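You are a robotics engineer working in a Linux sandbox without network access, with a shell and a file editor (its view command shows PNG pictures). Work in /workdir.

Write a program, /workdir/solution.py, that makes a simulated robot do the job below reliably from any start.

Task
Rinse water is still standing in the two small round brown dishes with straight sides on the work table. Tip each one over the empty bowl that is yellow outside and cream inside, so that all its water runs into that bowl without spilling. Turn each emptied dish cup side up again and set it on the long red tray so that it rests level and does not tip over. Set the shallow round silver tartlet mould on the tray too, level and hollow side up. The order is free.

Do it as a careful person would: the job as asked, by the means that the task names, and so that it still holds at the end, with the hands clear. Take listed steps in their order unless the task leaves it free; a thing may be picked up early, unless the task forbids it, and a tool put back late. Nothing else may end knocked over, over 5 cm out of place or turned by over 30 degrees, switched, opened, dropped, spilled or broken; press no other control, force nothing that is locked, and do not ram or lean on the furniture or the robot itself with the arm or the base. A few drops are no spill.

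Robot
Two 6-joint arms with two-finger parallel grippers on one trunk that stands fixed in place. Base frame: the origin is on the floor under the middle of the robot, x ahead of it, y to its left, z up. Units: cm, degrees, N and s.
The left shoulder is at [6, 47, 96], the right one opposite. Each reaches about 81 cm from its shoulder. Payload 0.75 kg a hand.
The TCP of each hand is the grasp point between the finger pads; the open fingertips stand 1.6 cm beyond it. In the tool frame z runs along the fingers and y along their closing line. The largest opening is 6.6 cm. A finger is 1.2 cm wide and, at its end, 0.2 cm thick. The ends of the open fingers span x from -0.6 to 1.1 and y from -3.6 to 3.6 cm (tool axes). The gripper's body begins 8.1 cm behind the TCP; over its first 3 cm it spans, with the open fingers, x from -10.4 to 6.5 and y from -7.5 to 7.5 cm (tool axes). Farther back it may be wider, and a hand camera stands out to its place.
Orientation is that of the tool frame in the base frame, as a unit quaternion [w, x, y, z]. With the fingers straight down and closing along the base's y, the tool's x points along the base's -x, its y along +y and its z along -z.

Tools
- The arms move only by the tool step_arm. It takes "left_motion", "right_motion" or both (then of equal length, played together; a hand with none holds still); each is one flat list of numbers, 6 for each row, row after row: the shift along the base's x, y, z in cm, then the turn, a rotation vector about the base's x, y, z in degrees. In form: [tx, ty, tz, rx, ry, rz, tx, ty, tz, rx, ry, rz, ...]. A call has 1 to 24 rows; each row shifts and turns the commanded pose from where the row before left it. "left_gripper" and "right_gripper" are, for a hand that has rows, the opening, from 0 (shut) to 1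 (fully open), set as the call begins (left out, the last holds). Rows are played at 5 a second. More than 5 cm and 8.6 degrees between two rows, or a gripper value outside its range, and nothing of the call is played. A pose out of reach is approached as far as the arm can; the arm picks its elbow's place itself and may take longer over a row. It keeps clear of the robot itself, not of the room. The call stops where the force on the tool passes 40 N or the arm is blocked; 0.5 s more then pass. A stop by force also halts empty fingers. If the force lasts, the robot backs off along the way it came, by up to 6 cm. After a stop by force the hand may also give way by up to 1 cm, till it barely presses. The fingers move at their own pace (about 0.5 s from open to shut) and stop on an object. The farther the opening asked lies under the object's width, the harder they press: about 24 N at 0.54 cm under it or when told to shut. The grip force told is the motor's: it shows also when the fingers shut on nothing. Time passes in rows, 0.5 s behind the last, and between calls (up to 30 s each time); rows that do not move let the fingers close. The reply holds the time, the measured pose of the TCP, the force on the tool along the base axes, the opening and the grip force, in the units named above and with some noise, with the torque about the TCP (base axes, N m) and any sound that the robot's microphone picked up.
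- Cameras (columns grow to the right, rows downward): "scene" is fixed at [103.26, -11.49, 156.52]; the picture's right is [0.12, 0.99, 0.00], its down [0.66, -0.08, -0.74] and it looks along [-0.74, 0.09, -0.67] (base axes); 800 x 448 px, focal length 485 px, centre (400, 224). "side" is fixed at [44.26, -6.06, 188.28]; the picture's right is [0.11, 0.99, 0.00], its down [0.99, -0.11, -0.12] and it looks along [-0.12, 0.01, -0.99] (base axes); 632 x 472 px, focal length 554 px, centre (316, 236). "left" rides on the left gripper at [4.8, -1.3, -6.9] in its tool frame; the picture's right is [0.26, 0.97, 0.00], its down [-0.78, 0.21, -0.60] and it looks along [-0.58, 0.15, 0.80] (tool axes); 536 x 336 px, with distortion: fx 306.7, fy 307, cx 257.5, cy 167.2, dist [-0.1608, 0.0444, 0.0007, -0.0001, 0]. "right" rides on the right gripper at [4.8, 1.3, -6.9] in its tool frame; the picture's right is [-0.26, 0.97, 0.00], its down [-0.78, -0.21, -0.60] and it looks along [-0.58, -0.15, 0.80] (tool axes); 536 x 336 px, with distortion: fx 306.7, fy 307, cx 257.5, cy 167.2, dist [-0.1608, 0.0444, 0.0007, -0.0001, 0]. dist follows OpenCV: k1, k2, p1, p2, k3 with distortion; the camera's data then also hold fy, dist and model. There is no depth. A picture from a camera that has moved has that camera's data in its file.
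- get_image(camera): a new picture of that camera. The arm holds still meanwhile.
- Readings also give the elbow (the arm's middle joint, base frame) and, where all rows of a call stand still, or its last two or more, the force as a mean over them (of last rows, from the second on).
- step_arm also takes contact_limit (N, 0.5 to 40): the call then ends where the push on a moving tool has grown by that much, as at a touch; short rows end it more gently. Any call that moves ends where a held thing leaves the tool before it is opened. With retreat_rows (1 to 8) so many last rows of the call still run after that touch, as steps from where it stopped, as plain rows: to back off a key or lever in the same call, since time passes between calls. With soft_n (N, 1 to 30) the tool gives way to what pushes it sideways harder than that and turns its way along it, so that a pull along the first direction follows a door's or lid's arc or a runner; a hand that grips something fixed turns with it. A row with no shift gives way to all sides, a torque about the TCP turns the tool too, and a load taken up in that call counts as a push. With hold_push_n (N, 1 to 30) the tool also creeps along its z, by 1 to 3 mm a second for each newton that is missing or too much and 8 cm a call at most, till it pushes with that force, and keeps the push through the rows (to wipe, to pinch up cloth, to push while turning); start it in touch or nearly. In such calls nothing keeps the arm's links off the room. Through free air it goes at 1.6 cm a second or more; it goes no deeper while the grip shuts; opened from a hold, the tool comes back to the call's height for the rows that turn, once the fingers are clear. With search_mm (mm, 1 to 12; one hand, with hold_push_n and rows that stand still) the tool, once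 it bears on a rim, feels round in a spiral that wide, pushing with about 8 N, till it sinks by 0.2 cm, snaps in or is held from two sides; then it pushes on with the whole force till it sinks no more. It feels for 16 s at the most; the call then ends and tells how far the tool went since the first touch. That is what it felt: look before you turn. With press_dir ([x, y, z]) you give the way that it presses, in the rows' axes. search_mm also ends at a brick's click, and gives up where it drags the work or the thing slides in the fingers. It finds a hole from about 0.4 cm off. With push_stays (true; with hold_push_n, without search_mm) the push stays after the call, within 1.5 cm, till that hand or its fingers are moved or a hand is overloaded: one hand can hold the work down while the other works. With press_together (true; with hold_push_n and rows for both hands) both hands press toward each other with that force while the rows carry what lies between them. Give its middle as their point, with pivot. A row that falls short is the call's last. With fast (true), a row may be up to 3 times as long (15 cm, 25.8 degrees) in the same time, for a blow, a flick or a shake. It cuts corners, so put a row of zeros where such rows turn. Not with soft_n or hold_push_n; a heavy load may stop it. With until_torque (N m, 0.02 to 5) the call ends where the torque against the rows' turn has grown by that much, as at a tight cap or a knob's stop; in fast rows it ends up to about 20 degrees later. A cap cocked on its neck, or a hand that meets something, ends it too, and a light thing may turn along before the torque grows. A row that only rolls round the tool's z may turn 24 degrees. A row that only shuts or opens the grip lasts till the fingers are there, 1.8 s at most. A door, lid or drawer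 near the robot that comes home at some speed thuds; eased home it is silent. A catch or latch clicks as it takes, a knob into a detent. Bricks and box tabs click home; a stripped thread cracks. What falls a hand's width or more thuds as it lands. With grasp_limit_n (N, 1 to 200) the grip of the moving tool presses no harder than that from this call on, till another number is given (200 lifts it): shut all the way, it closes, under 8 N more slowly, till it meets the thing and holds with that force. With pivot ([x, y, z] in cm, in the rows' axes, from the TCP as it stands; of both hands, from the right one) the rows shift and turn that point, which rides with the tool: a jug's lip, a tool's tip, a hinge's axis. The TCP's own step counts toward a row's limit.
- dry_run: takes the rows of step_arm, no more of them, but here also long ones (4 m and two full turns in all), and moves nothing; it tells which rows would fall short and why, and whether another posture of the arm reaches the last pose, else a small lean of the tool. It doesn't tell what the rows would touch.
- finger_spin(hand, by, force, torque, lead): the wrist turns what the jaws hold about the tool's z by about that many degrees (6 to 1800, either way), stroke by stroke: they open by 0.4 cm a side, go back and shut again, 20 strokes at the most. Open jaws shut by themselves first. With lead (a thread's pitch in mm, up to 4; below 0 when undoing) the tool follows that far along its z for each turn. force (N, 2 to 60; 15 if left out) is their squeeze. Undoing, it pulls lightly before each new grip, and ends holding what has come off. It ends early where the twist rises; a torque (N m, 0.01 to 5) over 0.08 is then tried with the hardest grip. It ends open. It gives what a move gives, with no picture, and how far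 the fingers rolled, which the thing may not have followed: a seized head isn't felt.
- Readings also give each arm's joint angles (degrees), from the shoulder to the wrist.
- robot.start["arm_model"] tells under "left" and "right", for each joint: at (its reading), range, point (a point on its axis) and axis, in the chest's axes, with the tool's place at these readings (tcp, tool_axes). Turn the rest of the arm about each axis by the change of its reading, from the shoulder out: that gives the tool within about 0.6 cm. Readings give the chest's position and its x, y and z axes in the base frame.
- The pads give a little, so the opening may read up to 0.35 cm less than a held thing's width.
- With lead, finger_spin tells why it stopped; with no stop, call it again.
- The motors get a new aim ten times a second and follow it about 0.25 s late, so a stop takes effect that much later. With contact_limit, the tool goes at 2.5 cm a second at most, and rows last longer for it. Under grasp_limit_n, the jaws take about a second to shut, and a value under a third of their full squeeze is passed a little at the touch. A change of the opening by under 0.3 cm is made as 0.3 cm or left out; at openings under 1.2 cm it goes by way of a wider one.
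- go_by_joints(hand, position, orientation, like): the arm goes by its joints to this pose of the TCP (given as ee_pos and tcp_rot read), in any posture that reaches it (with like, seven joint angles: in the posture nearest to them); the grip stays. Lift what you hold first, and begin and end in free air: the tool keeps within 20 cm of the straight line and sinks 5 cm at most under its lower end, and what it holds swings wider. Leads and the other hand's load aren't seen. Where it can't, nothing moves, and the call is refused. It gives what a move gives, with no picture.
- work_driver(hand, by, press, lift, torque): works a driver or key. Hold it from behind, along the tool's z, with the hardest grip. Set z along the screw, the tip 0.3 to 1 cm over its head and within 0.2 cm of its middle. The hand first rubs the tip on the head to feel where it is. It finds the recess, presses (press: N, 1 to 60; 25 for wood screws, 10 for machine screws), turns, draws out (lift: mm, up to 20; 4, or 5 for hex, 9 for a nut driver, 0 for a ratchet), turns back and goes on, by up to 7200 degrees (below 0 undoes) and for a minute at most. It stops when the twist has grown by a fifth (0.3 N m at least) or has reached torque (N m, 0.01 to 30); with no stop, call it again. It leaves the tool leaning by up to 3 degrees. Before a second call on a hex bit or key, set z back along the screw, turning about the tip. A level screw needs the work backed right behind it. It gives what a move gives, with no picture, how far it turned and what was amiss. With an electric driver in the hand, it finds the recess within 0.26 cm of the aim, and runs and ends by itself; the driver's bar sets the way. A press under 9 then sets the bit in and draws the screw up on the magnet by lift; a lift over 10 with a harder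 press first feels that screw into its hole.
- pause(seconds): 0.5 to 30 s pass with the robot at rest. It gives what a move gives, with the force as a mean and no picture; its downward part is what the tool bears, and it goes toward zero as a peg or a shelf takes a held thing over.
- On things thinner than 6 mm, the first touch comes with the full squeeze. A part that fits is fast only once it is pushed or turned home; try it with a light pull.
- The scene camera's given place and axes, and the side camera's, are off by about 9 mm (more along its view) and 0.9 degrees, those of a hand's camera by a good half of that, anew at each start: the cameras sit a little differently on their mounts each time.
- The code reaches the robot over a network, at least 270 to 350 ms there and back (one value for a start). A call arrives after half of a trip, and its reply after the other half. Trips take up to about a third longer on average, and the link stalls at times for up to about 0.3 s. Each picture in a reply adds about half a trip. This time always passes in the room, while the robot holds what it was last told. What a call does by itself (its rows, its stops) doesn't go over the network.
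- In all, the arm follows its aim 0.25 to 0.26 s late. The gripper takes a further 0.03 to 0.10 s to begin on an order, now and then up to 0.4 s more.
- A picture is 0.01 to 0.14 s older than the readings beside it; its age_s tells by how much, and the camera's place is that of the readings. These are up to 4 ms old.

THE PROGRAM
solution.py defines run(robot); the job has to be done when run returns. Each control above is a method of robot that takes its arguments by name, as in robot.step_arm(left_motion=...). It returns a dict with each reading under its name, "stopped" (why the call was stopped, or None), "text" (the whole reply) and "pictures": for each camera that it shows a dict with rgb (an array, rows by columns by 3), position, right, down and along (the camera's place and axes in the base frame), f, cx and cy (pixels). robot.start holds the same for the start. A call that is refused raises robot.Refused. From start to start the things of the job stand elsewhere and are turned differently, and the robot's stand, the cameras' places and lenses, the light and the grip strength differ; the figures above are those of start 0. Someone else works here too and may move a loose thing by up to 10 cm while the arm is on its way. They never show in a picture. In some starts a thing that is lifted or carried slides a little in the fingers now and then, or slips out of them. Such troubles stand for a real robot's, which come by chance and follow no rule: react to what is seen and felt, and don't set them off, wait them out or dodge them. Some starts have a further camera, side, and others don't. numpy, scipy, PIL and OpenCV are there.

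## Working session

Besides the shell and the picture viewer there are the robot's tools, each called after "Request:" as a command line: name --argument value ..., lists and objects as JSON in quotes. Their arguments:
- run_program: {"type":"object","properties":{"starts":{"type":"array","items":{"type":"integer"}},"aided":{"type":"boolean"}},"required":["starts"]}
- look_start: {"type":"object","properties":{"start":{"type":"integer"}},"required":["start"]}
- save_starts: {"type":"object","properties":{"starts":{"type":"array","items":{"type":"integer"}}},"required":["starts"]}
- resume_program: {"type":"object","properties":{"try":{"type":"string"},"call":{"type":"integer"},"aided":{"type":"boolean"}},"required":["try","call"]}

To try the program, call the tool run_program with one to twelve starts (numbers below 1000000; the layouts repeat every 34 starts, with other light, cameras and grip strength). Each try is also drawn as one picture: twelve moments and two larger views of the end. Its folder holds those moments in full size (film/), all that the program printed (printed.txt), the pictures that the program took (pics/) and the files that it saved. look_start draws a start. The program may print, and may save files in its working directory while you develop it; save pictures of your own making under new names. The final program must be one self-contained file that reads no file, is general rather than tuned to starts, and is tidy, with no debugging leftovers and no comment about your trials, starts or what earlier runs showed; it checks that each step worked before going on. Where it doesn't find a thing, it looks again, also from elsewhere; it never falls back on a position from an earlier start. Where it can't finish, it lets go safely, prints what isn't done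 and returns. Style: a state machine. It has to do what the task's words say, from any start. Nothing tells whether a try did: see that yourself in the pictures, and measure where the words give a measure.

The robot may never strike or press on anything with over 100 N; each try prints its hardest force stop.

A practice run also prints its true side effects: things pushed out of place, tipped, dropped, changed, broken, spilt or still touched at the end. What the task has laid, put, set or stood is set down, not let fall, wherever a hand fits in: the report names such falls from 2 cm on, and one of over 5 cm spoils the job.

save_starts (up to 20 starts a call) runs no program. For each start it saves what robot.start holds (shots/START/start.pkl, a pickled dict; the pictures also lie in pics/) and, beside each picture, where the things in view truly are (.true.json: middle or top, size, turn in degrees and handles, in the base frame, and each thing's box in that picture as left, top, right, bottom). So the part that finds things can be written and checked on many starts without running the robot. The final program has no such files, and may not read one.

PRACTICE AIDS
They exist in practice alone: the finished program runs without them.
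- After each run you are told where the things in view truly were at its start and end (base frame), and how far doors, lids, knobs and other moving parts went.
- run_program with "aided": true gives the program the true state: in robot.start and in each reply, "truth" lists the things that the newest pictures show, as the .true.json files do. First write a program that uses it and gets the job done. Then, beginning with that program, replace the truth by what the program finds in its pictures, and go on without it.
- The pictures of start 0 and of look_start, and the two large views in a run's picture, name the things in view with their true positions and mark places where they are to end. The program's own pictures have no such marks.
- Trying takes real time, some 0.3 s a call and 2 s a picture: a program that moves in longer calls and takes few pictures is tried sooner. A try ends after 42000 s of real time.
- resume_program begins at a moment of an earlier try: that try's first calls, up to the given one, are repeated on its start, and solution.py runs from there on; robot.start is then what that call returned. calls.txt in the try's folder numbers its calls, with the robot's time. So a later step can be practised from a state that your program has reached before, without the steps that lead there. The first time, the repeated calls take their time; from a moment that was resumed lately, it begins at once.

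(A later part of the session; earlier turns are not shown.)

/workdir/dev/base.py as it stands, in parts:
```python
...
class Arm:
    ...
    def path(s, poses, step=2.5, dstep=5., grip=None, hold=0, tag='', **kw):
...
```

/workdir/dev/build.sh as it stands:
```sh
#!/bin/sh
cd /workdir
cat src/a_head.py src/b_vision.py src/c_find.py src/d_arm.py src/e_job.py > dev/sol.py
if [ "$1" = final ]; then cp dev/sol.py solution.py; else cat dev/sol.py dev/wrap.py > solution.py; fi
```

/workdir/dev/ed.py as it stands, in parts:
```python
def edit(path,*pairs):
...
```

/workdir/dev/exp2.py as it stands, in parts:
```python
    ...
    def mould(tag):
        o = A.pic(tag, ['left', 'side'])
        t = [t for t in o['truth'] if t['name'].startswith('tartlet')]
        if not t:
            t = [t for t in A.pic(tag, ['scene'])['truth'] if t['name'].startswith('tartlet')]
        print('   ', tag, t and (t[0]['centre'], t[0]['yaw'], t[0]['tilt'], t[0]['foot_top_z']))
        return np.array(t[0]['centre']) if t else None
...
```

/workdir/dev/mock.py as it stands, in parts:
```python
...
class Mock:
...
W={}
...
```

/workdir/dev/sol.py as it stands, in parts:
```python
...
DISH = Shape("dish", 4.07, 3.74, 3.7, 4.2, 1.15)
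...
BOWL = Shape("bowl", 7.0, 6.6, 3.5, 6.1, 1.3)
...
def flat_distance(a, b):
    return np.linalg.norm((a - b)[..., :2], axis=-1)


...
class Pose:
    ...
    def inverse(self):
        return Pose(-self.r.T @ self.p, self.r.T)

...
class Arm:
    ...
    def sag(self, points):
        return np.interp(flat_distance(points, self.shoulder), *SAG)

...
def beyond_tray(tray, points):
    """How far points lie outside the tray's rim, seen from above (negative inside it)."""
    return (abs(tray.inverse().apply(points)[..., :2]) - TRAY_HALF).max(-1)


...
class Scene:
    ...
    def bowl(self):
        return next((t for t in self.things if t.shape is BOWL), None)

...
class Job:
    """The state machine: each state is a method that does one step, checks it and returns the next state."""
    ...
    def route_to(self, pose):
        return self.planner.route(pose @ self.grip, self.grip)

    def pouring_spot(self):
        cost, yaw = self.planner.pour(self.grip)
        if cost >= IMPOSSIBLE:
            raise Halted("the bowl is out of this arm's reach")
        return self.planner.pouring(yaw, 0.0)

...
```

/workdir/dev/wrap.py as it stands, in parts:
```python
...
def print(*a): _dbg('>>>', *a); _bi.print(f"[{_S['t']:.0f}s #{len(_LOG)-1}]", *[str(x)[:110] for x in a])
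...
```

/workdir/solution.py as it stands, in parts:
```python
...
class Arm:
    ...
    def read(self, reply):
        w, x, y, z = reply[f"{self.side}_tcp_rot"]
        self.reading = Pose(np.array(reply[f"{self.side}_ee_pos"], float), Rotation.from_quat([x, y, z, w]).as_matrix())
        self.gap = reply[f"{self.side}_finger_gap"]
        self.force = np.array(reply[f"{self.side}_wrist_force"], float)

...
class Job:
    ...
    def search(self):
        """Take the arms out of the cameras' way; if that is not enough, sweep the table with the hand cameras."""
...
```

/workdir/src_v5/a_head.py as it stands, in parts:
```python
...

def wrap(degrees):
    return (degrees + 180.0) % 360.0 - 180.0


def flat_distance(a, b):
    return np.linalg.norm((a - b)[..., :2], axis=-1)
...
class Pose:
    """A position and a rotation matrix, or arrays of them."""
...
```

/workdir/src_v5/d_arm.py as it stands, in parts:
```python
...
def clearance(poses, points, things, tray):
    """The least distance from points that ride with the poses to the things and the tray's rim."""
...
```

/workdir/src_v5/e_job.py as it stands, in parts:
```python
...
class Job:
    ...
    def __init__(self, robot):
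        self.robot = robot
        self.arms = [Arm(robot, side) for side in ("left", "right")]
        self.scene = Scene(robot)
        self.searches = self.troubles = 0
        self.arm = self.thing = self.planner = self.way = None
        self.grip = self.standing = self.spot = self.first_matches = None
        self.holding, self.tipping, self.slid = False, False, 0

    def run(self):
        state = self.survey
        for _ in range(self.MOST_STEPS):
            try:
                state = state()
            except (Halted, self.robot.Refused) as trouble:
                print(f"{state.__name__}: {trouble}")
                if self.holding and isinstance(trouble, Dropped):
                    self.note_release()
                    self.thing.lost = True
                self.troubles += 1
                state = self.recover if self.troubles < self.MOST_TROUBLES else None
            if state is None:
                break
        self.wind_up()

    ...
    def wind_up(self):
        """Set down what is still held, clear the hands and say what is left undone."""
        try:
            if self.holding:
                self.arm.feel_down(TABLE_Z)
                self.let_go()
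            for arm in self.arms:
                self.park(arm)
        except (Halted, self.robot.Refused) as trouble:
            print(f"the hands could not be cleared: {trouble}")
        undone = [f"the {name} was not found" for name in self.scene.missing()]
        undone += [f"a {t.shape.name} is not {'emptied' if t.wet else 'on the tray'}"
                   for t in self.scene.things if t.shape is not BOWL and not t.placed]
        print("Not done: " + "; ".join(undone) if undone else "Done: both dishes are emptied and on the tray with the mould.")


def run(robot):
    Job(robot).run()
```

```bash
cd /workdir; export OMP_NUM_THREADS=1; cat > dev/shut.py <<'E'
import sys,glob,pickle,numpy as np
for run in sorted(sum((glob.glob(p) for p in sys.argv[1:]),[])):
    log=pickle.load(open(run+'/log.pkl','rb'))
    for i,(n,k,o,tag) in enumerate(log):
        if n=='step_arm' and tag=='grasp':
            s='left' if 'left_motion' in k else 'right'
            if k.get(s+'_gripper')==0:
                p=log[i-1][2]
                if p[s+'_finger_gap']<2.5:
                    nxt=next(e for e in log[i+1:] if e[0]=='step_arm')[2]
                    print(run[5:],i,s[0],'before',p[s+'_wrist_force'],'z',p[s+'_ee_pos'][2],'after',o[s+'_wrist_force'],'z',o[s+'_ee_pos'][2],'gap',o[s+'_finger_gap'],'->',nxt[s+'_finger_gap'],(o['stopped'] or '')[:20])
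E
python3 dev/shut.py 'runs/012*' 'runs/013*' 'runs/014*'
```

```text
012_start210 22 l before [-3.1, -1.4, 17.1] z 81.8 after [-1.0, -0.7, 12.4] z 81.79 gap 0.53 -> 0.53 
012_start212 15 l before [-7.1, 3.6, 15.6] z 81.86 after [-5.7, 0.5, 10.4] z 81.87 gap 0.16 -> 0.16 
012_start217 20 l before [-4.0, -1.9, 17.2] z 81.96 after [-1.1, -1.2, 9.3] z 81.85 gap 0.54 -> 0.54 
012_start222 15 l before [-16.5, 8.6, 28.7] z 81.62 after [-11.0, 3.6, 16.8] z 81.58 gap 0.52 -> 0.56 
012_start223 17 l before [-7.0, 1.4, 15.6] z 81.96 after [-2.4, 0.2, 9.8] z 81.93 gap 0.55 -> 0.55 
012_start224 18 l before [-6.5, 2.5, 16.1] z 82.05 after [-4.3, 1.4, 11.5] z 81.88 gap 0.58 -> 0.58 
012_start225 15 l before [-4.8, 2.6, 9.5] z 81.76 after [-1.5, 1.1, 7.9] z 81.75 gap 0.15 -> 0.15 
012_start226 17 l before [-7.5, 2.5, 19.0] z 82.13 after [-6.4, 2.4, 11.4] z 81.98 gap 0.55 -> 0.52 
012_start227 15 l before [-6.0, 3.0, 13.2] z 82.03 after [-6.7, -1.9, 8.6] z 82.01 gap 0.48 -> 0.48 
012_start229 16 l before [-4.2, 4.7, 16.0] z 81.81 after [-1.1, 1.8, 9.5] z 81.79 gap 0.54 -> 0.54 
012_start230 16 l before [-11.6, 7.9, 20.4] z 81.97 after [-2.4, 2.6, 11.5] z 81.94 gap 0.57 -> 0.57 
012_start232 18 l before [-7.3, 0.3, 18.4] z 81.95 after [-7.7, 1.1, 10.1] z 81.86 gap 0.47 -> 0.47 
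013_start306 18 l before [-6.8, 8.0, 22.3] z 82.22 after [-3.4, 3.9, 12.1] z 82.03 gap 0.44 -> 0.44 
013_start307 16 l before [-11.5, 3.8, 21.4] z 81.78 after [-3.4, 1.0, 12.0] z 81.64 gap 0.54 -> 0.54 
013_start308 20 l before [-5.0, 4.9, 20.2] z 82.09 after [-4.6, 2.0, 10.8] z 81.94 gap 0.57 -> 0.57 
013_start309 17 l before [-9.2, 2.6, 20.5] z 82.09 after [-6.2, -0.3, 11.5] z 81.96 gap 0.5 -> 0.5 
013_start310 21 l before [-9.2, 0.6, 14.9] z 81.9 after [-2.0, 2.1, 9.4] z 81.92 gap 0.15 -> 0.15 
013_start311 16 l before [-2.9, 2.0, 16.3] z 81.95 after [-1.1, 0.4, 10.8] z 81.92 gap 0.52 -> 0.52 
013_start315 17 l before [-6.9, 4.2, 19.6] z 82.24 after [-3.6, 2.1, 11.8] z 82.09 gap 0.51 -> 0.51 
013_start335 17 l before [-11.2, 3.0, 19.6] z 82.07 after [-4.5, 1.9, 10.2] z 81.95 gap 0.48 -> 0.48 
013_start336 24 l before [-3.4, -0.6, 14.0] z 82.12 after [0.4, -1.6, 10.2] z 82.11 gap 0.48 -> 0.48 
013_start337 21 l before [-2.3, 0.7, 11.9] z 81.58 after [-3.0, -0.1, 9.5] z 81.65 gap 0.14 -> 0.14 
013_start338 22 l before [-9.1, 6.7, 22.6] z 81.79 after [-7.4, 1.8, 9.5] z 81.66 gap 0.58 -> 0.16 
013_start339 24 l before [-6.5, -1.1, 18.4] z 81.94 after [-5.6, 0.6, 11.3] z 81.78 gap 0.56 -> 0.56 
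014_start309 16 l before [-9.8, 0.8, 14.5] z 82.1 after [-2.1, -1.3, 8.5] z 82.1 gap 0.15 -> 0.15 
014_start411 18 l before [-5.9, 2.9, 19.2] z 82.08 after [-2.9, 1.0, 11.6] z 81.99 gap 0.51 -> 0.48 
014_start415 29 l before [-4.6, 1.4, 9.4] z 81.99 after [-12.2, 4.7, 5.1] z 81.94 gap 0.44 -> 0.44 
014_start418 15 l before [-6.9, 4.2, 17.6] z 82.01 after [-6.2, 0.7, 11.7] z 81.99 gap 0.53 -> 0.15 
014_start419 12 l before [-9.3, 2.0, 11.0] z 81.78 after [-3.3, 0.8, 8.6] z 81.75 gap 0.45 -> 0.43 
014_start420 20 l before [-4.4, 0.5, 16.6] z 81.88 after [-0.6, -0.5, 12.3] z 81.83 gap 0.48 -> 0.48 
014_start422 15 l before [-6.5, 2.0, 14.5] z 81.86 after [-1.6, 1.5, 9.6] z 81.7 gap 0.44 -> 0.44 
014_start423 18 l before [-14.8, 5.6, 16.8] z 81.96 after [-4.5, 3.2, 10.2] z 81.84 gap 0.55 -> 0.55 
014_start424 17 l before [-5.5, 0.5, 15.6] z 81.88 after [-3.7, 0.2, 11.1] z 81.83 gap 0.49 -> 0.48 
014_start425 27 l before [-4.8, 0.5, 16.1] z 82.21 after [0.5, 1.1, -0.2] z 82.21 gap 0.96 -> 2.0 stopped in row 1 (le
014_start425 45 l before [0.9, 1.6, 12.7] z 81.74 after [-2.6, 1.6, 7.2] z 81.6 gap 0.48 -> 0.48 
014_start432 16 l before [-6.5, 4.1, 18.0] z 81.9 after [-3.6, 1.9, 11.5] z 81.76 gap 0.46 -> 0.46 
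014_start435 16 l before [-3.6, 1.4, 14.8] z 82.12 after [-3.1, 1.5, 10.1] z 81.97 gap 0.56 -> 0.52 
```

```bash
cd /workdir; export OMP_NUM_THREADS=1 OPENBLAS_NUM_THREADS=1; cat > dev/overs.py <<'E'
import sys,io,contextlib
sys.path.insert(0,'dev')
import mock,sol,numpy as np
from sol import *
tb=Job.toward_bowl
out=[]
def toward_bowl(self):
    r=self.route_to(self.pouring_spot()); c=np.array([(w@self.grip.inverse()).p for w in r])
    far=flat_distance(c,self.scene.bowl.centre)>BOWL.rim+DISH.rim+6
    over=beyond_tray(self.scene.tray,c).min()
    oth=min([flat_distance(c,t.centre).min()-t.shape.rim for t in self.scene.things if t is not self.thing and t.shape is not BOWL])
    h=(c[far,2]-self.arm.sag(c[far])-84.2).max() if far.any() else 0
    out.append(f"[{self.arm.side[0]} len {flat_distance(c[0],c[-1]):.0f} tray {over:.1f} other {oth:.1f} h {h:.1f} xmin {c[:,0].min():.0f}]")
    return tb(self)
Job.toward_bowl=toward_bowl
for i in eval(sys.argv[1]):
    r=mock.W['r']=mock.Mock(i,{},i); out.clear()
    with contextlib.redirect_stdout(io.StringIO()): sol.run(r)
    print(i,*out,flush=True)
E
(timeout 560 python3 dev/overs.py 'range(0,17)' > /tmp/o1.txt &  timeout 560 python3 dev/overs.py 'range(17,34)' > /tmp/o2.txt; wait); cat /tmp/o1.txt /tmp/o2.txt
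```

```text
0 [l len 18 tray 7.8 other 13.3 h 0.0 xmin 34] [r len 33 tray 2.7 other 17.0 h 4.8 xmin 34]
1 [r len 12 tray 10.0 other 16.1 h 0.0 xmin 34] [r len 22 tray 9.8 other 15.4 h 2.3 xmin 34]
2 [l len 22 tray 7.4 other 12.5 h 2.2 xmin 34] [r len 27 tray 10.8 other 18.9 h 2.3 xmin 34]
3 [l len 24 tray 8.5 other 11.8 h 2.2 xmin 34] [r len 18 tray 9.5 other 21.1 h 0.0 xmin 34]
4 [l len 23 tray 10.4 other 15.7 h 2.4 xmin 39] [r len 29 tray 10.6 other 19.6 h 2.4 xmin 39]
5 [l len 21 tray 9.4 other 14.4 h 2.4 xmin 34] [r len 30 tray 9.3 other 16.5 h 2.4 xmin 34]
6 [r len 13 tray 10.8 other 12.5 h 0.0 xmin 34] [r len 16 tray 9.5 other 16.1 h 0.0 xmin 33]
7 [l len 22 tray 6.7 other 12.8 h 2.2 xmin 42] [r len 34 tray 8.0 other 15.9 h 2.4 xmin 39]
8 [l len 22 tray 8.0 other 13.0 h 2.2 xmin 34] [r len 31 tray 2.2 other 17.3 h 4.8 xmin 34]
9 [l len 35 tray 9.9 other 14.8 h 2.4 xmin 34] [r len 23 tray 8.0 other 17.3 h 2.4 xmin 34]
10 [l len 23 tray 9.7 other 14.8 h 2.4 xmin 34] [r len 29 tray 4.6 other 19.2 h 4.8 xmin 34]
11 [l len 23 tray 7.3 other 12.3 h 2.4 xmin 34] [r len 32 tray 4.4 other 17.3 h 4.9 xmin 34]
12 [l len 18 tray 8.5 other 13.3 h 0.0 xmin 34] [r len 20 tray 10.5 other 16.1 h 2.3 xmin 34]
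13 [l len 25 tray 9.4 other 14.5 h 2.4 xmin 34] [r len 33 tray 5.5 other 16.5 h 2.3 xmin 34]
14 [l len 30 tray 9.2 other 14.3 h 2.4 xmin 34] [r len 32 tray 3.2 other 17.0 h 4.8 xmin 34]
15 [r len 17 tray 10.3 other 15.5 h 2.3 xmin 34] [r len 32 tray 1.3 other 12.9 h 4.8 xmin 34]
16 [l len 26 tray 10.3 other 15.7 h 2.4 xmin 34] [r len 24 tray 8.3 other 17.3 h 2.3 xmin 34]
17 [l len 19 tray 10.1 other 16.2 h 2.3 xmin 34] [r len 32 tray 8.9 other 17.0 h 2.4 xmin 34]
18 [l len 18 tray 6.7 other 12.2 h 0.0 xmin 34] [r len 26 tray 7.3 other 17.3 h 2.4 xmin 34]
19 [r len 25 tray 8.8 other 13.8 h 2.3 xmin 34] [r len 28 tray 9.5 other 16.4 h 2.3 xmin 34]
20 [l len 20 tray 7.7 other 11.8 h 2.4 xmin 34] [r len 18 tray 10.4 other 16.5 h 0.0 xmin 34]
21 [r len 18 tray 9.4 other 14.5 h 2.3 xmin 34] [r len 35 tray 5.8 other 14.7 h 2.4 xmin 34]
22 [l len 19 tray 8.6 other 13.8 h 2.4 xmin 34] [r len 24 tray 10.5 other 17.6 h 2.4 xmin 34]
23 [l len 28 tray 8.1 other 13.4 h 2.4 xmin 34] [r len 26 tray 7.2 other 17.3 h 2.4 xmin 34]
24 [r len 15 tray 10.3 other 16.2 h 0.0 xmin 34] [r len 33 tray -0.1 other 12.3 h 4.8 xmin 34]
25 [l len 23 tray 8.9 other 13.9 h 2.4 xmin 34] [r len 29 tray 6.4 other 17.3 h 2.4 xmin 34]
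26 [l len 23 tray 9.0 other 14.0 h 2.4 xmin 34] [r len 27 tray 10.3 other 17.3 h 2.4 xmin 33]
27 [r len 17 tray 9.8 other 15.1 h 2.3 xmin 34] [r len 34 tray 1.4 other 12.9 h 4.7 xmin 34]
28 [r len 14 tray 8.1 other 14.3 h 0.0 xmin 34] [r len 24 tray 10.3 other 15.8 h 2.4 xmin 33]
29 [l len 22 tray 10.6 other 15.6 h 2.4 xmin 33] [r len 32 tray 6.2 other 17.3 h 2.4 xmin 33]
30 [l len 25 tray 9.0 other 14.0 h 2.4 xmin 34] [r len 34 tray 3.7 other 17.0 h 4.9 xmin 34]
31 [l len 20 tray 7.5 other 12.7 h 2.4 xmin 39] [r len 34 tray 7.4 other 17.0 h 2.4 xmin 39]
32 [l len 20 tray 6.1 other 11.3 h 2.2 xmin 34] [r len 19 tray 10.3 other 17.3 h 2.3 xmin 34]
33 [l len 19 tray 7.6 other 13.0 h 2.4 xmin 39] [r len 21 tray 6.0 other 17.0 h 2.2 xmin 39]
```

```bash
cd /workdir; sh dev/build.sh final; python3 - <<'E'
import ast,re,collections
src=open('solution.py').read(); t=ast.parse(src)
names=collections.Counter(re.findall(r'[A-Za-z_]\w*',src))
defs=[n.name for n in ast.walk(t) if isinstance(n,(ast.FunctionDef,ast.ClassDef))]
defs+=[x.id for n in t.body if isinstance(n,ast.Assign) for x in n.targets if isinstance(x,ast.Name)]
defs+=[a.asname or a.name for n in t.body if isinstance(n,(ast.Import,ast.ImportFrom)) for a in n.names]
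defs+=[n.attr for n in ast.walk(t) if isinstance(n,ast.Attribute) and isinstance(n.ctx,ast.Store)]
print('once:',[d for d in set(defs) if names[d]<2])
print('lines',src.count('\n'),'longest',max(map(len,src.split('\n'))))
print([l for l in src.split('\n') if re.search(r'truth|open\(|pickle|debug|TODO|trial|sleep',l)])
E
grep -n '#' solution.py; sed -n '168,178p' solution.py; python3 -m pyflakes solution.py 2>&1 | head
```

```text
once: ['__matmul__', '__getitem__', 'wrap']
lines 1302 longest 126
['            trials = Pose(ground[:, None] + (levels - sag[:, None])[..., None] * UP, path.r[:, None])', '            blocked = clearance(trials, points, self.others, self.scene.tray) < MARGIN']
48:PINCHES = {DISH: (4.0, 3.78, 1.45), MOULD: (25.0, 4.65, -0.55)}  # the wall's flare, the pads' radius and depth
55:SAG = ((35.0, 50.0, 58.0, 70.0), (1.3, 1.9, 3.0, 3.3))  # reaches, and how far the tool may hang below its aim at each
60:LIP_HEIGHTS = (6.2, 3.7, 2.1, 1.9, 2.8, 4.2)  # over the bowl's rim, at each of these tilts
61:LIP_AHEAD = 2.0  # of the bowl's middle, since water also runs back along the outer wall
66:# ---------------------------------------------------------------- geometry
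173:# ---------------------------------------------------------------- pictures
281:# ---------------------------------------------------------------- finding things
523:# ---------------------------------------------------------------- the arms
688:# ---------------------------------------------------------------- planning
812:# ---------------------------------------------------------------- what is on the table
919:# ---------------------------------------------------------------- the job
953:    # -- helpers
1071:    # -- states
    shares = np.arange(1, count + 1) / count
    turns = turn(shares[:, None] * turn_vector(b.r @ a.r.T))
    return [Pose(a.p + s * (b.p - a.p), t @ a.r) for s, t in zip(shares, turns)]


# ---------------------------------------------------------------- pictures

def edge_field(lab, blur):
    """Colour edges as doubled-angle vectors whose length grows slowly with contrast."""
    smooth = cv2.GaussianBlur(lab, (0, 0), blur)
    gx, gy = (cv2.Sobel(smooth, -1, *order) * (blur / 8) for order in ((1, 0), (0, 1)))
python3.13: No module named pyflakes
```

```bash
cd /workdir; export OMP_NUM_THREADS=1 OPENBLAS_NUM_THREADS=1; grep -n "wrap(" dev/*.py | head; cat dev/ed.py; python3 - <<'E'
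import sys; sys.path.insert(0,'dev')
from ed import edit
edit('src/a_head.py','''def wrap(degrees):
    return (degrees + 180.0) % 360.0 - 180.0


''','')
edit('src/d_arm.py','trials = Pose(ground','raised = Pose(ground','clearance(trials, points','clearance(raised, points')
edit('src/e_job.py',
'''        self.holding, self.tipping, self.slid = False, False, 0
''','''        self.holding = self.tipping = self.splashed = False
        self.slid = 0
''',
'''                    self.thing.lost = True
                self.troubles''','''                    self.thing.lost = True
                    self.splashed |= bool(self.thing.wet)
                self.troubles''',
'''and on the tray with the mould.")
''','''and on the tray with the mould.")
        if self.splashed:
            print("A full dish slipped out of the fingers on the way, so water may have been spilt.")
''')
E
sh dev/build.sh final; diff -r src src_v5; timeout 500 python3 dev/mock.py "{'stop':1,'move':1,'slide':1,'slip':2}" 'range(0,6)'
```

```text
dev/evalfind.py:18:        te=None if tr is None else np.r_[(tr.p-t['centre'])[:2]-np.mean(E,0),wrap(2*(bearing(tr.r[:,0])-90))/2]
dev/sol.py:81:def wrap(degrees):
def edit(path,*pairs):
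    p='/workdir/'+path; s=open(p).read()
    for a,b in zip(pairs[::2],pairs[1::2]):
        if isinstance(a,tuple):
            i=s.index(a[0]); j=s.index(a[1],i); s=s[:i]+b+s[j:]
        else:
            assert s.count(a)==1,(path,s.count(a),a); s=s.replace(a,b)
    open(p,'w').write(s)
diff -r src/a_head.py src_v5/a_head.py
80a81,84
> def wrap(degrees):
>     return (degrees + 180.0) % 360.0 - 180.0
> 
> 
diff -r src/d_arm.py src_v5/d_arm.py
281,282c281,282
<             raised = Pose(ground[:, None] + (levels - sag[:, None])[..., None] * UP, path.r[:, None])
<             blocked = clearance(raised, points, self.others, self.scene.tray) < MARGIN
---
>             trials = Pose(ground[:, None] + (levels - sag[:, None])[..., None] * UP, path.r[:, None])
>             blocked = clearance(trials, points, self.others, self.scene.tray) < MARGIN
diff -r src/e_job.py src_v5/e_job.py
124,125c124
<         self.holding = self.tipping = self.splashed = False
<         self.slid = 0
---
>         self.holding, self.tipping, self.slid = False, False, 0
137d135
<                     self.splashed |= bool(self.thing.wet)
490,491d487
<         if self.splashed:
<             print("A full dish slipped out of the fingers on the way, so water may have been spilt.")
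0 FAIL t 333 calls 224 pics 109 least -0.5 cpu 2 ['MOVE bowl', 'SLIP', 'let dish fall 4.0', 'SLIDE', 'SLIP', 'let dish fall 9.5', 'STOP'] lift: the held thing left the tool | pour: the held thing left the tool | search: force | Not done: the dish was not found; a dish is not emptied | A full dish slipped out of the fingers on the way, so water may have been spilt.
1 OK t 257 calls 163 pics 68 least -0.6 cpu 2 ['MOVE bowl', 'SLIDE'] over_bowl: the dish has slid to the fingertips
2 OK t 332 calls 213 pics 92 least -4.9 cpu 3 ['SLIDE', 'STOPh', 'SLIP', 'SLIP', 'let dish fall 10.3'] over_bowl: the dish has slid to the fingertips | grasp: force | lift: the held thing left the tool | over_tray: the held thing left the tool |  | A full dish slipped out of the fingers on the way, so water may have been spilt.
3 FAIL t 366 calls 249 pics 119 least -0.6 cpu 2 ['STOP', 'MOVE bowl', 'SLIDE', 'SLIP', 'let dish fall 7.0'] lift: the dish has slid to the fingertips | pour: the held thing left the tool | Not done: the dish was not found; a dish is not emptied | A full dish slipped out of the fingers on the way, so water may have been spilt.
4 FAIL t 384 calls 255 pics 121 least -0.5 cpu 2 ['MOVE dish', 'SLIDE', 'STOP', 'SLIP', 'let dish fall 6.6'] over_bowl: the dish has slid to the fingertips | sight_bowl: force | pour: the held thing left the tool | Not done: the dish was not found; a dish is not emptied | A full dish slipped out of the fingers on the way, so water may have been spilt.
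5 FAIL t 326 calls 222 pics 109 least -1.1 cpu 1 ['MOVE dish', 'SLIDE', 'SLIP', 'let dish fall 5.7', 'STOP'] pour: the held thing left the tool | Not done: the dish was not found; a dish is not emptied | A full dish slipped out of the fingers on the way, so water may have been spilt.
```

Request:
run_program --starts '[600,601,602,603,604,605,606,607,608,609,610,611]' --aided false

```text
start 600: the program ran to its end; ended at 232 s after 135 calls; force stops 0; side effects: none; picture: runs/015_start600/film.png
truly, at the start (base frame, cm): ramekin middle [35.9, 13.1, 82.1], turned -125.0 degrees; yellow prep bowl middle [35.5, -4.5, 83.1], turned -85.0 degrees; serving tray middle [54.0, -1.5, 81.4], turned 180.0 degrees; ramekin middle [33.9, -27.1, 82.1], turned 160.0 degrees; tartlet mould middle [54.0, 34.3, 81.0], turned 99.0 degrees
truly, at the end (base frame, cm): ramekin middle [53.6, 4.9, 82.5], turned -150.0 degrees; yellow prep bowl middle [35.5, -4.5, 83.1], turned -85.0 degrees; serving tray middle [54.0, -1.5, 81.4], turned -180.0 degrees; ramekin middle [53.2, -8.5, 82.5], turned -167.0 degrees; tartlet mould middle [53.1, 17.9, 81.4], turned 118.0 degrees
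truly, parts that move: pepper mill crank turns from 0 (shut) to 360 (open) degrees: -0 at the start, -0 to -0 on the way, -0 at the end; cherry stoner plunger slides from 0 (shut) to 34 (open) mm: -0 at the start, -0 to -0 on the way, -0 at the end; dial turns from 0 (shut) to 355 (open) degrees: 0 at the start, 0 to 0 on the way, 0 at the end; nutcracker lever turns from 0 (shut) to 75 (open) degrees: -0 at the start, -0 to -0 on the way, -0 at the end
Done: both dishes are emptied and on the tray with the mould.

start 601: the program ran to its end; ended at 276 s after 156 calls; force stops 1, the hardest at 40 N; side effects: none; picture: runs/015_start601/film.png
truly, at the start (base frame, cm): ramekin middle [36.4, 21.5, 82.1], turned -123.0 degrees; yellow prep bowl middle [36.0, -5.0, 83.1], turned 90.0 degrees; serving tray middle [54.0, -1.5, 81.4], turned -180.0 degrees; ramekin middle [37.3, -29.3, 82.1], turned 48.0 degrees; tartlet mould middle [42.6, 36.5, 81.0], turned -130.0 degrees; cherry stoner plunger middle [71.0, 21.0, 96.8], slid to -0.0 (shut 0.0, open 3.4); pepper mill crank middle [65.0, 41.6, 95.5], turned to -0.0 degrees (shut 0.0, open 360.0)
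truly, at the end (base frame, cm): ramekin middle [53.4, 4.3, 82.5], turned -156.0 degrees; yellow prep bowl middle [36.0, -5.0, 83.1], turned 90.0 degrees; serving tray middle [53.6, -1.0, 81.4], turned -179.0 degrees; ramekin middle [53.8, -9.3, 82.5], turned 96.0 degrees; tartlet mould middle [53.2, 16.8, 81.4], turned 167.0 degrees
truly, parts that move: cherry stoner plunger slides from 0 (shut) to 34 (open) mm: -0 at the start, -0 to -0 on the way, -0 at the end; pepper mill crank turns from 0 (shut) to 360 (open) degrees: -0 at the start, -0 to -0 on the way, -0 at the end; dial turns from 0 (shut) to 355 (open) degrees: 0 at the start, 0 to 0 on the way, 0 at the end; nutcracker lever turns from 0 (shut) to 75 (open) degrees: -0 at the start, -0 to -0 on the way, -0 at the end
grasp: stopped in row 1 (left hand): the force on the tool passed its limit at 40 N (the readings are from after the stop); the commanded pose is now the measured one
Done: both dishes are emptied and on the tray with the mould.

start 602: the program ran to its end; ended at 249 s after 140 calls; force stops 0; side effects: none; picture: runs/015_start602/film.png
truly, at the start (base frame, cm): ramekin middle [34.2, 9.8, 82.1], turned 122.0 degrees; yellow prep bowl middle [35.6, -5.4, 83.1], turned -90.0 degrees; serving tray middle [54.0, -1.5, 81.4], turned 180.0 degrees; ramekin middle [48.6, -33.8, 82.1], turned -62.0 degrees; tartlet mould middle [41.3, 35.1, 81.0], turned -48.0 degrees
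truly, at the end (base frame, cm): ramekin middle [53.9, -9.8, 82.5], turned 96.0 degrees; yellow prep bowl middle [37.5, -0.6, 83.1], turned -90.0 degrees; serving tray middle [53.8, -1.3, 81.4], turned -180.0 degrees; ramekin middle [53.8, -19.7, 82.5], turned -29.0 degrees; tartlet mould middle [53.2, 17.0, 81.4], turned -17.0 degrees
truly, parts that move: pepper mill crank turns from 0 (shut) to 360 (open) degrees: -0 at the start, -0 to -0 on the way, -0 at the end; cherry stoner plunger slides from 0 (shut) to 34 (open) mm: -0 at the start, -0 to -0 on the way, -0 at the end; dial turns from 0 (shut) to 355 (open) degrees: 0 at the start, 0 to 0 on the way, 0 at the end; nutcracker lever turns from 0 (shut) to 75 (open) degrees: -0 at the start, -0 to -0 on the way, -0 at the end
Done: both dishes are emptied and on the tray with the mould.

start 603: the program ran to its end; ended at 297 s after 173 calls; force stops 0; side effects: none; picture: runs/015_start603/film.png
truly, at the start (base frame, cm): ramekin middle [35.6, 16.6, 82.1], turned 152.0 degrees; yellow prep bowl middle [36.0, -5.0, 83.1], turned 90.0 degrees; serving tray middle [54.0, -1.5, 81.4], turned 180.0 degrees; ramekin middle [38.1, -32.2, 82.1], turned -107.0 degrees; tartlet mould middle [43.3, 32.9, 81.0], turned -70.0 degrees
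truly, at the end (base frame, cm): ramekin middle [53.1, 4.3, 82.5], turned 120.0 degrees; yellow prep bowl middle [36.0, -5.0, 83.1], turned 90.0 degrees; serving tray middle [54.0, -1.5, 81.4], turned -180.0 degrees; ramekin middle [53.6, -8.6, 82.5], turned -51.0 degrees; tartlet mould middle [52.7, 16.1, 81.4], turned -56.0 degrees
truly, parts that move: pepper mill crank turns from 0 (shut) to 360 (open) degrees: -0 at the start, -0 to -0 on the way, -0 at the end; cherry stoner plunger slides from 0 (shut) to 34 (open) mm: -0 at the start, -0 to -0 on the way, -0 at the end; dial turns from 0 (shut) to 355 (open) degrees: 0 at the start, 0 to 0 on the way, 0 at the end; nutcracker lever turns from 0 (shut) to 75 (open) degrees: -0 at the start, -0 to -0 on the way, -0 at the end
toward_bowl: the dish has slid to the fingertips
Done: both dishes are emptied and on the tray with the mould.

start 604: the program ran to its end; ended at 255 s after 143 calls; force stops 0; side effects: none; picture: runs/015_start604/film.png
truly, at the start (base frame, cm): ramekin middle [35.5, 17.4, 82.1], turned 34.0 degrees; yellow prep bowl middle [36.0, -5.0, 83.1], turned 90.0 degrees; serving tray middle [54.0, -1.5, 81.4], turned -180.0 degrees; ramekin middle [33.4, -30.9, 82.1], turned -97.0 degrees; tartlet mould middle [37.2, 33.5, 81.0], turned -152.0 degrees
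truly, at the end (base frame, cm): ramekin middle [53.5, 5.2, 82.5], turned 5.0 degrees; yellow prep bowl middle [36.0, -5.0, 83.1], turned 90.0 degrees; serving tray middle [53.9, -1.3, 81.4], turned -180.0 degrees; ramekin middle [54.1, -9.3, 82.5], turned -59.0 degrees; tartlet mould middle [52.5, 16.7, 81.4], turned -121.0 degrees
truly, parts that move: pepper mill crank turns from 0 (shut) to 360 (open) degrees: -0 at the start, -0 to -0 on the way, -0 at the end; cherry stoner plunger slides from 0 (shut) to 34 (open) mm: -0 at the start, -0 to -0 on the way, -0 at the end; dial turns from 0 (shut) to 355 (open) degrees: 0 at the start, 0 to 0 on the way, 0 at the end; nutcracker lever turns from 0 (shut) to 75 (open) degrees: -0 at the start, -0 to -0 on the way, -0 at the end
Done: both dishes are emptied and on the tray with the mould.

start 605: the program ran to its end; ended at 248 s after 138 calls; force stops 0; side effects: none; picture: runs/015_start605/film.png
truly, at the start (base frame, cm): ramekin middle [34.7, 12.3, 82.1], turned 19.0 degrees; yellow prep bowl middle [36.0, -5.0, 83.1], turned 90.0 degrees; serving tray middle [54.0, -1.5, 81.4], turned 180.0 degrees; ramekin middle [46.1, -35.3, 82.1], turned 53.0 degrees; tartlet mould middle [44.8, 32.7, 81.0], turned 75.0 degrees
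truly, at the end (base frame, cm): ramekin middle [53.9, -9.4, 82.5], turned -13.0 degrees; yellow prep bowl middle [36.0, -5.0, 83.1], turned 90.0 degrees; serving tray middle [53.7, -1.3, 81.4], turned -180.0 degrees; ramekin middle [53.9, -19.5, 82.5], turned 42.0 degrees; tartlet mould middle [54.0, 16.2, 81.4], turned 26.0 degrees
truly, parts that move: pepper mill crank turns from 0 (shut) to 360 (open) degrees: -0 at the start, -0 to -0 on the way, -0 at the end; cherry stoner plunger slides from 0 (shut) to 34 (open) mm: -0 at the start, -0 to -0 on the way, -0 at the end; dial turns from 0 (shut) to 355 (open) degrees: 0 at the start, 0 to 0 on the way, 0 at the end; nutcracker lever turns from 0 (shut) to 75 (open) degrees: -0 at the start, -0 to -0 on the way, -0 at the end; coffee mill crank turns from 0 (shut) to 360 (open) degrees: -0 at the start, -0 to -0 on the way, -0 at the end
Done: both dishes are emptied and on the tray with the mould.

start 606: the program ran to its end; ended at 224 s after 134 calls; force stops 0; side effects: none; picture: runs/015_start606/film.png
truly, at the start (base frame, cm): ramekin middle [36.4, 9.2, 82.1], turned 49.0 degrees; yellow prep bowl middle [36.0, -5.0, 83.1], turned 90.0 degrees; serving tray middle [54.0, -1.5, 81.4], turned 180.0 degrees; ramekin middle [33.2, -28.1, 82.1], turned 177.0 degrees; tartlet mould middle [49.6, 36.2, 81.0], turned 4.0 degrees; cherry stoner plunger middle [71.0, 21.0, 96.8], slid to -0.0 (shut 0.0, open 3.4); pepper mill crank middle [65.0, 41.6, 95.5], turned to -0.0 degrees (shut 0.0, open 360.0)
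truly, at the end (base frame, cm): ramekin middle [53.7, -8.1, 82.5], turned 43.0 degrees; yellow prep bowl middle [36.0, -5.0, 83.1], turned 90.0 degrees; serving tray middle [53.8, -1.3, 81.4], turned -180.0 degrees; ramekin middle [53.6, -19.4, 82.5], turned -159.0 degrees; tartlet mould middle [52.7, 10.5, 81.4], turned -28.0 degrees
truly, parts that move: cherry stoner plunger slides from 0 (shut) to 34 (open) mm: -0 at the start, -0 to -0 on the way, -0 at the end; pepper mill crank turns from 0 (shut) to 360 (open) degrees: -0 at the start, -0 to -0 on the way, -0 at the end; salad spinner basket turns from 0 (shut) to 360 (open) degrees: -0 at the start, -0 to -0 on the way, -0 at the end; dial turns from 0 (shut) to 355 (open) degrees: 0 at the start, 0 to 0 on the way, 0 at the end; nutcracker lever turns from 0 (shut) to 75 (open) degrees: -0 at the start, -0 to -0 on the way, -0 at the end
Done: both dishes are emptied and on the tray with the mould.

start 607: the program ran to its end; ended at 249 s after 137 calls; force stops 0; side effects: none; picture: runs/015_start607/film.png
truly, at the start (base frame, cm): ramekin middle [33.9, 19.0, 82.1], turned -173.0 degrees; yellow prep bowl middle [35.0, -1.7, 83.1], turned 180.0 degrees; serving tray middle [54.0, -1.5, 81.4], turned -180.0 degrees; ramekin middle [38.3, -32.6, 82.1], turned 1.0 degrees; tartlet mould middle [48.9, 34.8, 81.0], turned -2.0 degrees; cherry stoner plunger middle [71.0, 21.0, 96.8], slid to -0.0 (shut 0.0, open 3.4); pepper mill crank middle [65.0, 41.6, 95.5], turned to -0.0 degrees (shut 0.0, open 360.0)
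truly, at the end (base frame, cm): ramekin middle [54.3, 4.2, 82.5], turned 152.0 degrees; yellow prep bowl middle [35.0, -1.7, 83.1], turned 180.0 degrees; serving tray middle [54.0, -1.4, 81.4], turned -180.0 degrees; ramekin middle [54.0, -9.7, 82.5], turned 44.0 degrees; tartlet mould middle [54.0, 16.8, 81.4], turned 18.0 degrees
truly, parts that move: cherry stoner plunger slides from 0 (shut) to 34 (open) mm: -0 at the start, -0 to -0 on the way, -0 at the end; pepper mill crank turns from 0 (shut) to 360 (open) degrees: -0 at the start, -0 to -0 on the way, -0 at the end; dial turns from 0 (shut) to 355 (open) degrees: 0 at the start, 0 to 0 on the way, 0 at the end; nutcracker lever turns from 0 (shut) to 75 (open) degrees: -0 at the start, -0 to -0 on the way, -0 at the end
Done: both dishes are emptied and on the tray with the mould.

start 608: the program ran to its end; ended at 231 s after 137 calls; force stops 0; side effects: none; picture: runs/015_start608/film.png
truly, at the start (base frame, cm): ramekin middle [35.5, 24.0, 82.1], turned 13.0 degrees; yellow prep bowl middle [36.0, 0.0, 83.1], turned 90.0 degrees; serving tray middle [54.0, 3.5, 81.4], turned 180.0 degrees; ramekin middle [42.4, -31.5, 82.1], turned -101.0 degrees; tartlet mould middle [45.8, 45.9, 81.0], turned -25.0 degrees; cherry stoner plunger middle [71.0, 26.0, 96.8], slid to -0.0 (shut 0.0, open 3.4)
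truly, at the end (base frame, cm): ramekin middle [53.6, 9.7, 82.5], turned -23.0 degrees; yellow prep bowl middle [36.0, 0.0, 83.1], turned 90.0 degrees; serving tray middle [54.0, 3.5, 81.4], turned -180.0 degrees; ramekin middle [53.5, -8.8, 82.5], turned -62.0 degrees; tartlet mould middle [54.2, 22.6, 81.4], turned -10.0 degrees
truly, parts that move: cherry stoner plunger slides from 0 (shut) to 34 (open) mm: -0 at the start, -0 to -0 on the way, -0 at the end; pepper mill crank turns from 0 (shut) to 360 (open) degrees: -0 at the start, -0 to -0 on the way, -0 at the end; dial turns from 0 (shut) to 355 (open) degrees: 0 at the start, 0 to 0 on the way, 0 at the end; nutcracker lever turns from 0 (shut) to 75 (open) degrees: -0 at the start, -0 to -0 on the way, -0 at the end
Done: both dishes are emptied and on the tray with the mould.

start 609: the program ran to its end; ended at 291 s after 171 calls; force stops 0; side effects: none; picture: runs/015_start609/film.png
truly, at the start (base frame, cm): ramekin middle [42.0, 18.1, 82.1], turned 63.0 degrees; yellow prep bowl middle [41.0, 0.0, 83.1], turned 90.0 degrees; serving tray middle [59.0, 3.5, 81.4], turned 180.0 degrees; ramekin middle [42.4, -32.3, 82.1], turned 94.0 degrees; tartlet mould middle [54.5, 44.4, 81.0], turned 171.0 degrees
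truly, at the end (base frame, cm): ramekin middle [59.6, 10.0, 82.5], turned 31.0 degrees; yellow prep bowl middle [41.0, 0.0, 83.1], turned 90.0 degrees; serving tray middle [59.1, 3.5, 81.4], turned 180.0 degrees; ramekin middle [58.9, -10.9, 82.5], turned 83.0 degrees; tartlet mould middle [59.1, 22.2, 81.4], turned -178.0 degrees
truly, parts that move: pepper mill crank turns from 0 (shut) to 360 (open) degrees: -0 at the start, -0 to -0 on the way, -0 at the end; cherry stoner plunger slides from 0 (shut) to 34 (open) mm: -0 at the start, -0 to -0 on the way, -0 at the end; salad spinner basket turns from 0 (shut) to 360 (open) degrees: -0 at the start, -0 to -0 on the way, -0 at the end; dial turns from 0 (shut) to 355 (open) degrees: 0 at the start, 0 to 0 on the way, 0 at the end; nutcracker lever turns from 0 (shut) to 75 (open) degrees: -0 at the start, -0 to -0 on the way, -0 at the end; coffee mill crank turns from 0 (shut) to 360 (open) degrees: -0 at the start, -0 to -0 on the way, -0 at the end
lift: the dish has slid to the fingertips
Done: both dishes are emptied and on the tray with the mould.

start 610: the program ran to its end; ended at 263 s after 152 calls; force stops 0; side effects: none; picture: runs/015_start610/film.png
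truly, at the start (base frame, cm): ramekin middle [38.4, 13.4, 82.1], turned 79.0 degrees; yellow prep bowl middle [36.0, -5.0, 83.1], turned 90.0 degrees; serving tray middle [54.0, -1.5, 81.4], turned 180.0 degrees; ramekin middle [33.7, -23.0, 82.1], turned 99.0 degrees; tartlet mould middle [35.0, 34.0, 81.0], turned 32.0 degrees; cherry stoner plunger middle [71.0, 21.0, 96.8], slid to -0.0 (shut 0.0, open 3.4); pepper mill crank middle [65.0, 41.6, 95.5], turned to -0.0 degrees (shut 0.0, open 360.0)
truly, at the end (base frame, cm): ramekin middle [53.5, 4.7, 82.5], turned 55.0 degrees; yellow prep bowl middle [36.0, -5.0, 83.1], turned 90.0 degrees; serving tray middle [53.9, -1.4, 81.4], turned -180.0 degrees; ramekin middle [54.3, -9.4, 82.5], turned 133.0 degrees; tartlet mould middle [53.5, 16.8, 81.4], turned -30.0 degrees
truly, parts that move: cherry stoner plunger slides from 0 (shut) to 34 (open) mm: -0 at the start, -0 to -0 on the way, -0 at the end; pepper mill crank turns from 0 (shut) to 360 (open) degrees: -0 at the start, -0 to -0 on the way, -0 at the end; dial turns from 0 (shut) to 355 (open) degrees: 0 at the start, 0 to 0 on the way, 0 at the end; nutcracker lever turns from 0 (shut) to 75 (open) degrees: -0 at the start, -0 to -0 on the way, -0 at the end
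line_up: the mould has left its place
Done: both dishes are emptied and on the tray with the mould.

start 611: the program ran to its end; ended at 257 s after 146 calls; force stops 0; side effects: none; picture: runs/015_start611/film.png
truly, at the start (base frame, cm): ramekin middle [41.9, 17.1, 82.1], turned -77.0 degrees; yellow prep bowl middle [41.0, 0.0, 83.1], turned 90.0 degrees; serving tray middle [59.0, 3.5, 81.4], turned 180.0 degrees; ramekin middle [43.5, -19.5, 82.1], turned 179.0 degrees; tartlet mould middle [42.2, 30.5, 81.0], turned 180.0 degrees
truly, at the end (base frame, cm): ramekin middle [58.6, 9.7, 82.5], turned -105.0 degrees; yellow prep bowl middle [41.0, 0.0, 83.1], turned 90.0 degrees; serving tray middle [58.7, 3.7, 81.4], turned -179.0 degrees; ramekin middle [58.5, -9.4, 82.5], turned 152.0 degrees; tartlet mould middle [57.2, 21.6, 81.4], turned 131.0 degrees
truly, parts that move: pepper mill crank turns from 0 (shut) to 360 (open) degrees: -0 at the start, -0 to -0 on the way, -0 at the end; cherry stoner plunger slides from 0 (shut) to 34 (open) mm: -0 at the start, -0 to -0 on the way, -0 at the end; dial turns from 0 (shut) to 355 (open) degrees: 0 at the start, 0 to 0 on the way, 0 at the end; nutcracker lever turns from 0 (shut) to 75 (open) degrees: -0 at the start, -0 to -0 on the way, -0 at the end
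line_up: the mould has left its place
Done: both dishes are emptied and on the tray with the mould.
```

```bash
cd /workdir; ls runs/015_start602 runs/015_start602/film; ls runs/015_start602/pics | head -20; head -40 runs/015_start602/calls.txt | cut -c1-200; sed -n 10,30p runs/015_start601/calls.txt | cut -c1-260
```

```text
runs/015_start602:
calls.txt
film
film.png
pics
printed.txt
solution.py

runs/015_start602/film:
00_0s.png
01_18s.png
02_34s.png
03_53s.png
04_72s.png
05_86s.png
06_104s.png
07_130s.png
08_160s.png
09_189s.png
10_228s.png
11_249s.png
000_left.json
000_left.png
000_right.json
000_right.png
000_scene.json
000_scene.png
000_side.json
000_side.png
001_side.json
001_side.png
002_scene.json
002_scene.png
006_left.json
006_left.png
007_side.json
007_side.png
008_scene.json
008_scene.png
010_left.json
010_left.png
1 0.2 s get_image
2 1.4 s get_image
3 5.7 s step_arm
4 9.2 s step_arm
5 9.5 s get_image
6 10.6 s get_image
7 11.7 s get_image
8 15.2 s step_arm
9 15.6 s get_image
10 17.6 s step_arm
11 17.9 s get_image
12 19.9 s step_arm
13 21.3 s step_arm
14 23.2 s step_arm
15 24.7 s step_arm
16 26.1 s step_arm
17 27.6 s step_arm
18 29.1 s step_arm
19 31.2 s step_arm
20 31.6 s get_image
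21 34.5 s step_arm
22 34.9 s get_image
23 38.8 s step_arm
24 39.2 s get_image
25 39.9 s get_image
26 40.6 s get_image
27 41.9 s step_arm
28 44.0 s step_arm
29 45.6 s step_arm
30 47.0 s step_arm
31 48.6 s step_arm
32 50.0 s step_arm
33 51.5 s step_arm
34 53.0 s step_arm
35 54.5 s step_arm
36 56.0 s step_arm
37 57.9 s step_arm
38 59.9 s step_arm
39 62.4 s step_arm
40 64.3 s step_arm
10 17.9 s step_arm
11 19.4 s step_arm
12 21.4 s step_arm
13 22.9 s step_arm
14 24.4 s step_arm
15 26.0 s step_arm
16 27.5 s step_arm
17 28.6 s step_arm
18 30.7 s step_arm
19 33.2 s step_arm
20 36.0 s step_arm
21 36.4 s get_image
22 37.5 s get_image
23 43.1 s step_arm
24 43.5 s get_image
25 44.6 s get_image
26 45.6 s get_image
27 49.2 s step_arm
28 49.5 s get_image
29 51.7 s step_arm
30 53.8 s step_arm
```

View /workdir/runs/015_start602/film.png

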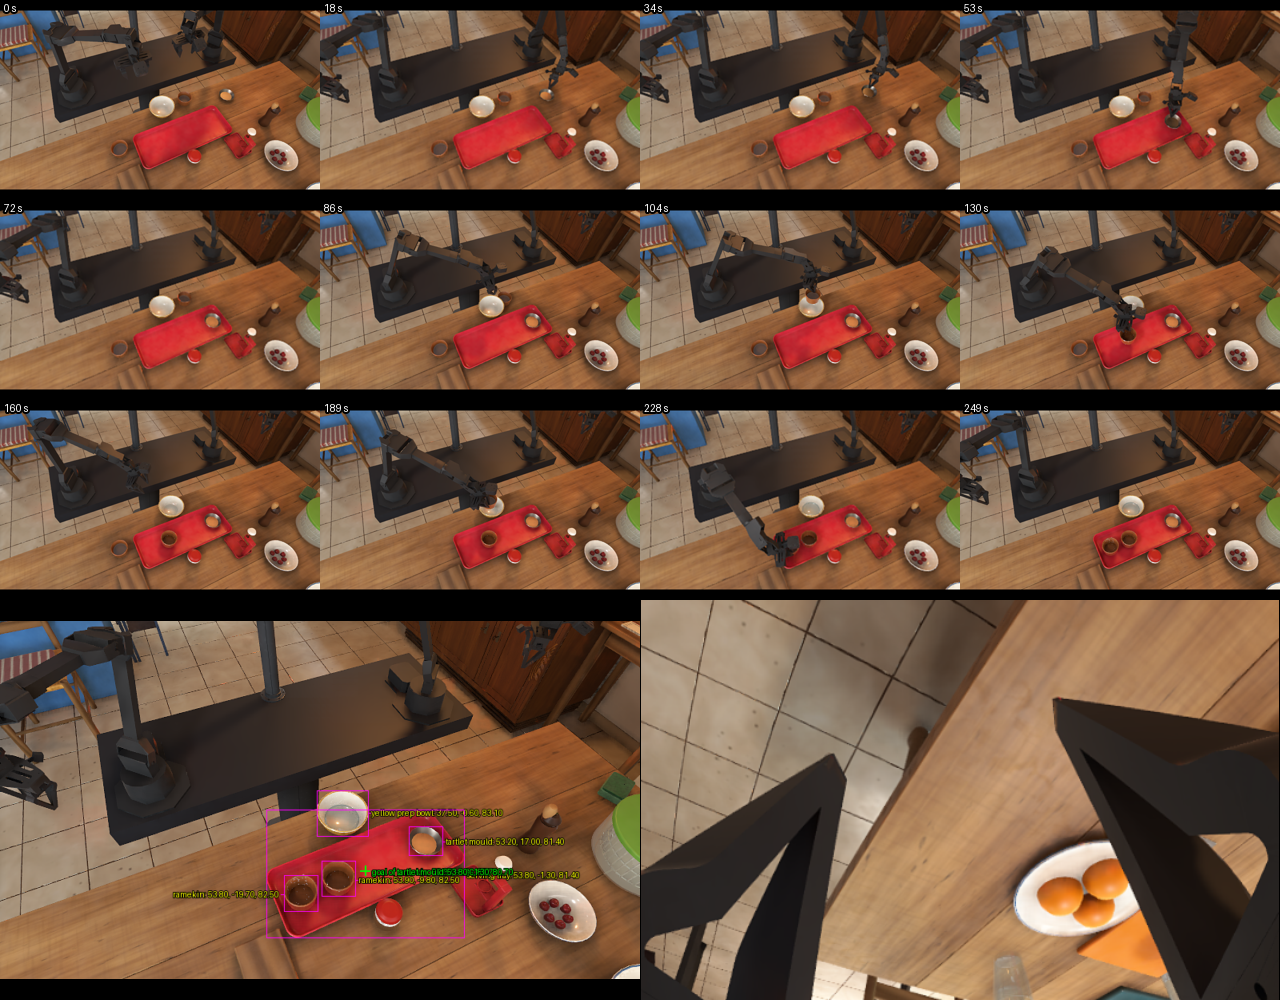

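```bash
cd /workdir; export OMP_NUM_THREADS=1; sed -n 46,85p runs/015_start602/calls.txt | tr '\n' ';'; echo; ls runs/015_start602/pics/*.png | sed 's/.*\///' | tr '\n' ' '; cat runs/015_start602/pics/001_side.json
```

```text
46 76.9 s get_image;47 78.1 s get_image;48 79.2 s get_image;49 82.8 s step_arm;50 83.1 s get_image;51 85.1 s get_image;52 86.2 s get_image;53 89.7 s step_arm;54 90.2 s get_image;55 92.7 s step_arm;56 94.8 s step_arm;57 95.1 s get_image;58 98.2 s step_arm;59 98.5 s get_image;60 102.0 s step_arm;61 102.4 s get_image;62 103.1 s get_image;63 103.9 s get_image;64 106.2 s step_arm;65 106.6 s get_image;66 112.6 s step_arm;67 113.0 s get_image;68 119.0 s step_arm;69 124.1 s step_arm;70 124.5 s get_image;71 128.2 s step_arm;72 128.5 s get_image;73 129.3 s get_image;74 130.0 s get_image;75 131.4 s step_arm;76 133.3 s step_arm;77 134.7 s step_arm;78 136.2 s step_arm;79 137.7 s step_arm;80 139.1 s step_arm;81 140.6 s step_arm;82 142.0 s step_arm;83 143.7 s step_arm;84 146.7 s step_arm;85 149.1 s step_arm;
000_left.png 000_right.png 000_scene.png 000_side.png 001_side.png 002_scene.png 006_left.png 007_side.png 008_scene.png 010_left.png 013_left.png 024_left.png 027_left.png 029_left.png 030_side.png 032_scene.png 050_left.png 051_side.png 053_scene.png 057_right.png 058_side.png 060_scene.png 062_right.png 063_side.png 065_scene.png 067_right.png 071_right.png 074_right.png 076_right.png 077_side.png 078_scene.png 080_right.png 083_right.png 087_right.png 090_right.png 091_side.png 092_scene.png 107_right.png 108_side.png 109_scene.png 111_right.png 112_side.png 113_scene.png 115_right.png 116_side.png 117_scene.png 119_right.png 122_right.png 125_right.png 127_right.png 130_right.png 131_side.png 132_scene.png 134_right.png 136_right.png 140_right.png 142_right.png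 143_side.png 144_scene.png 159_right.png 160_side.png 162_scene.png 164_side.png 165_scene.png {"position": [28.3, -18.85, 192.11], "right": [0.9335, -0.3586, 0.0], "down": [-0.3546, -0.923, -0.1497], "along": [0.0537, 0.1398, -0.9887], "f": 542.5, "cx": 316.0, "cy": 236.0, "age_s": 0.105}
```

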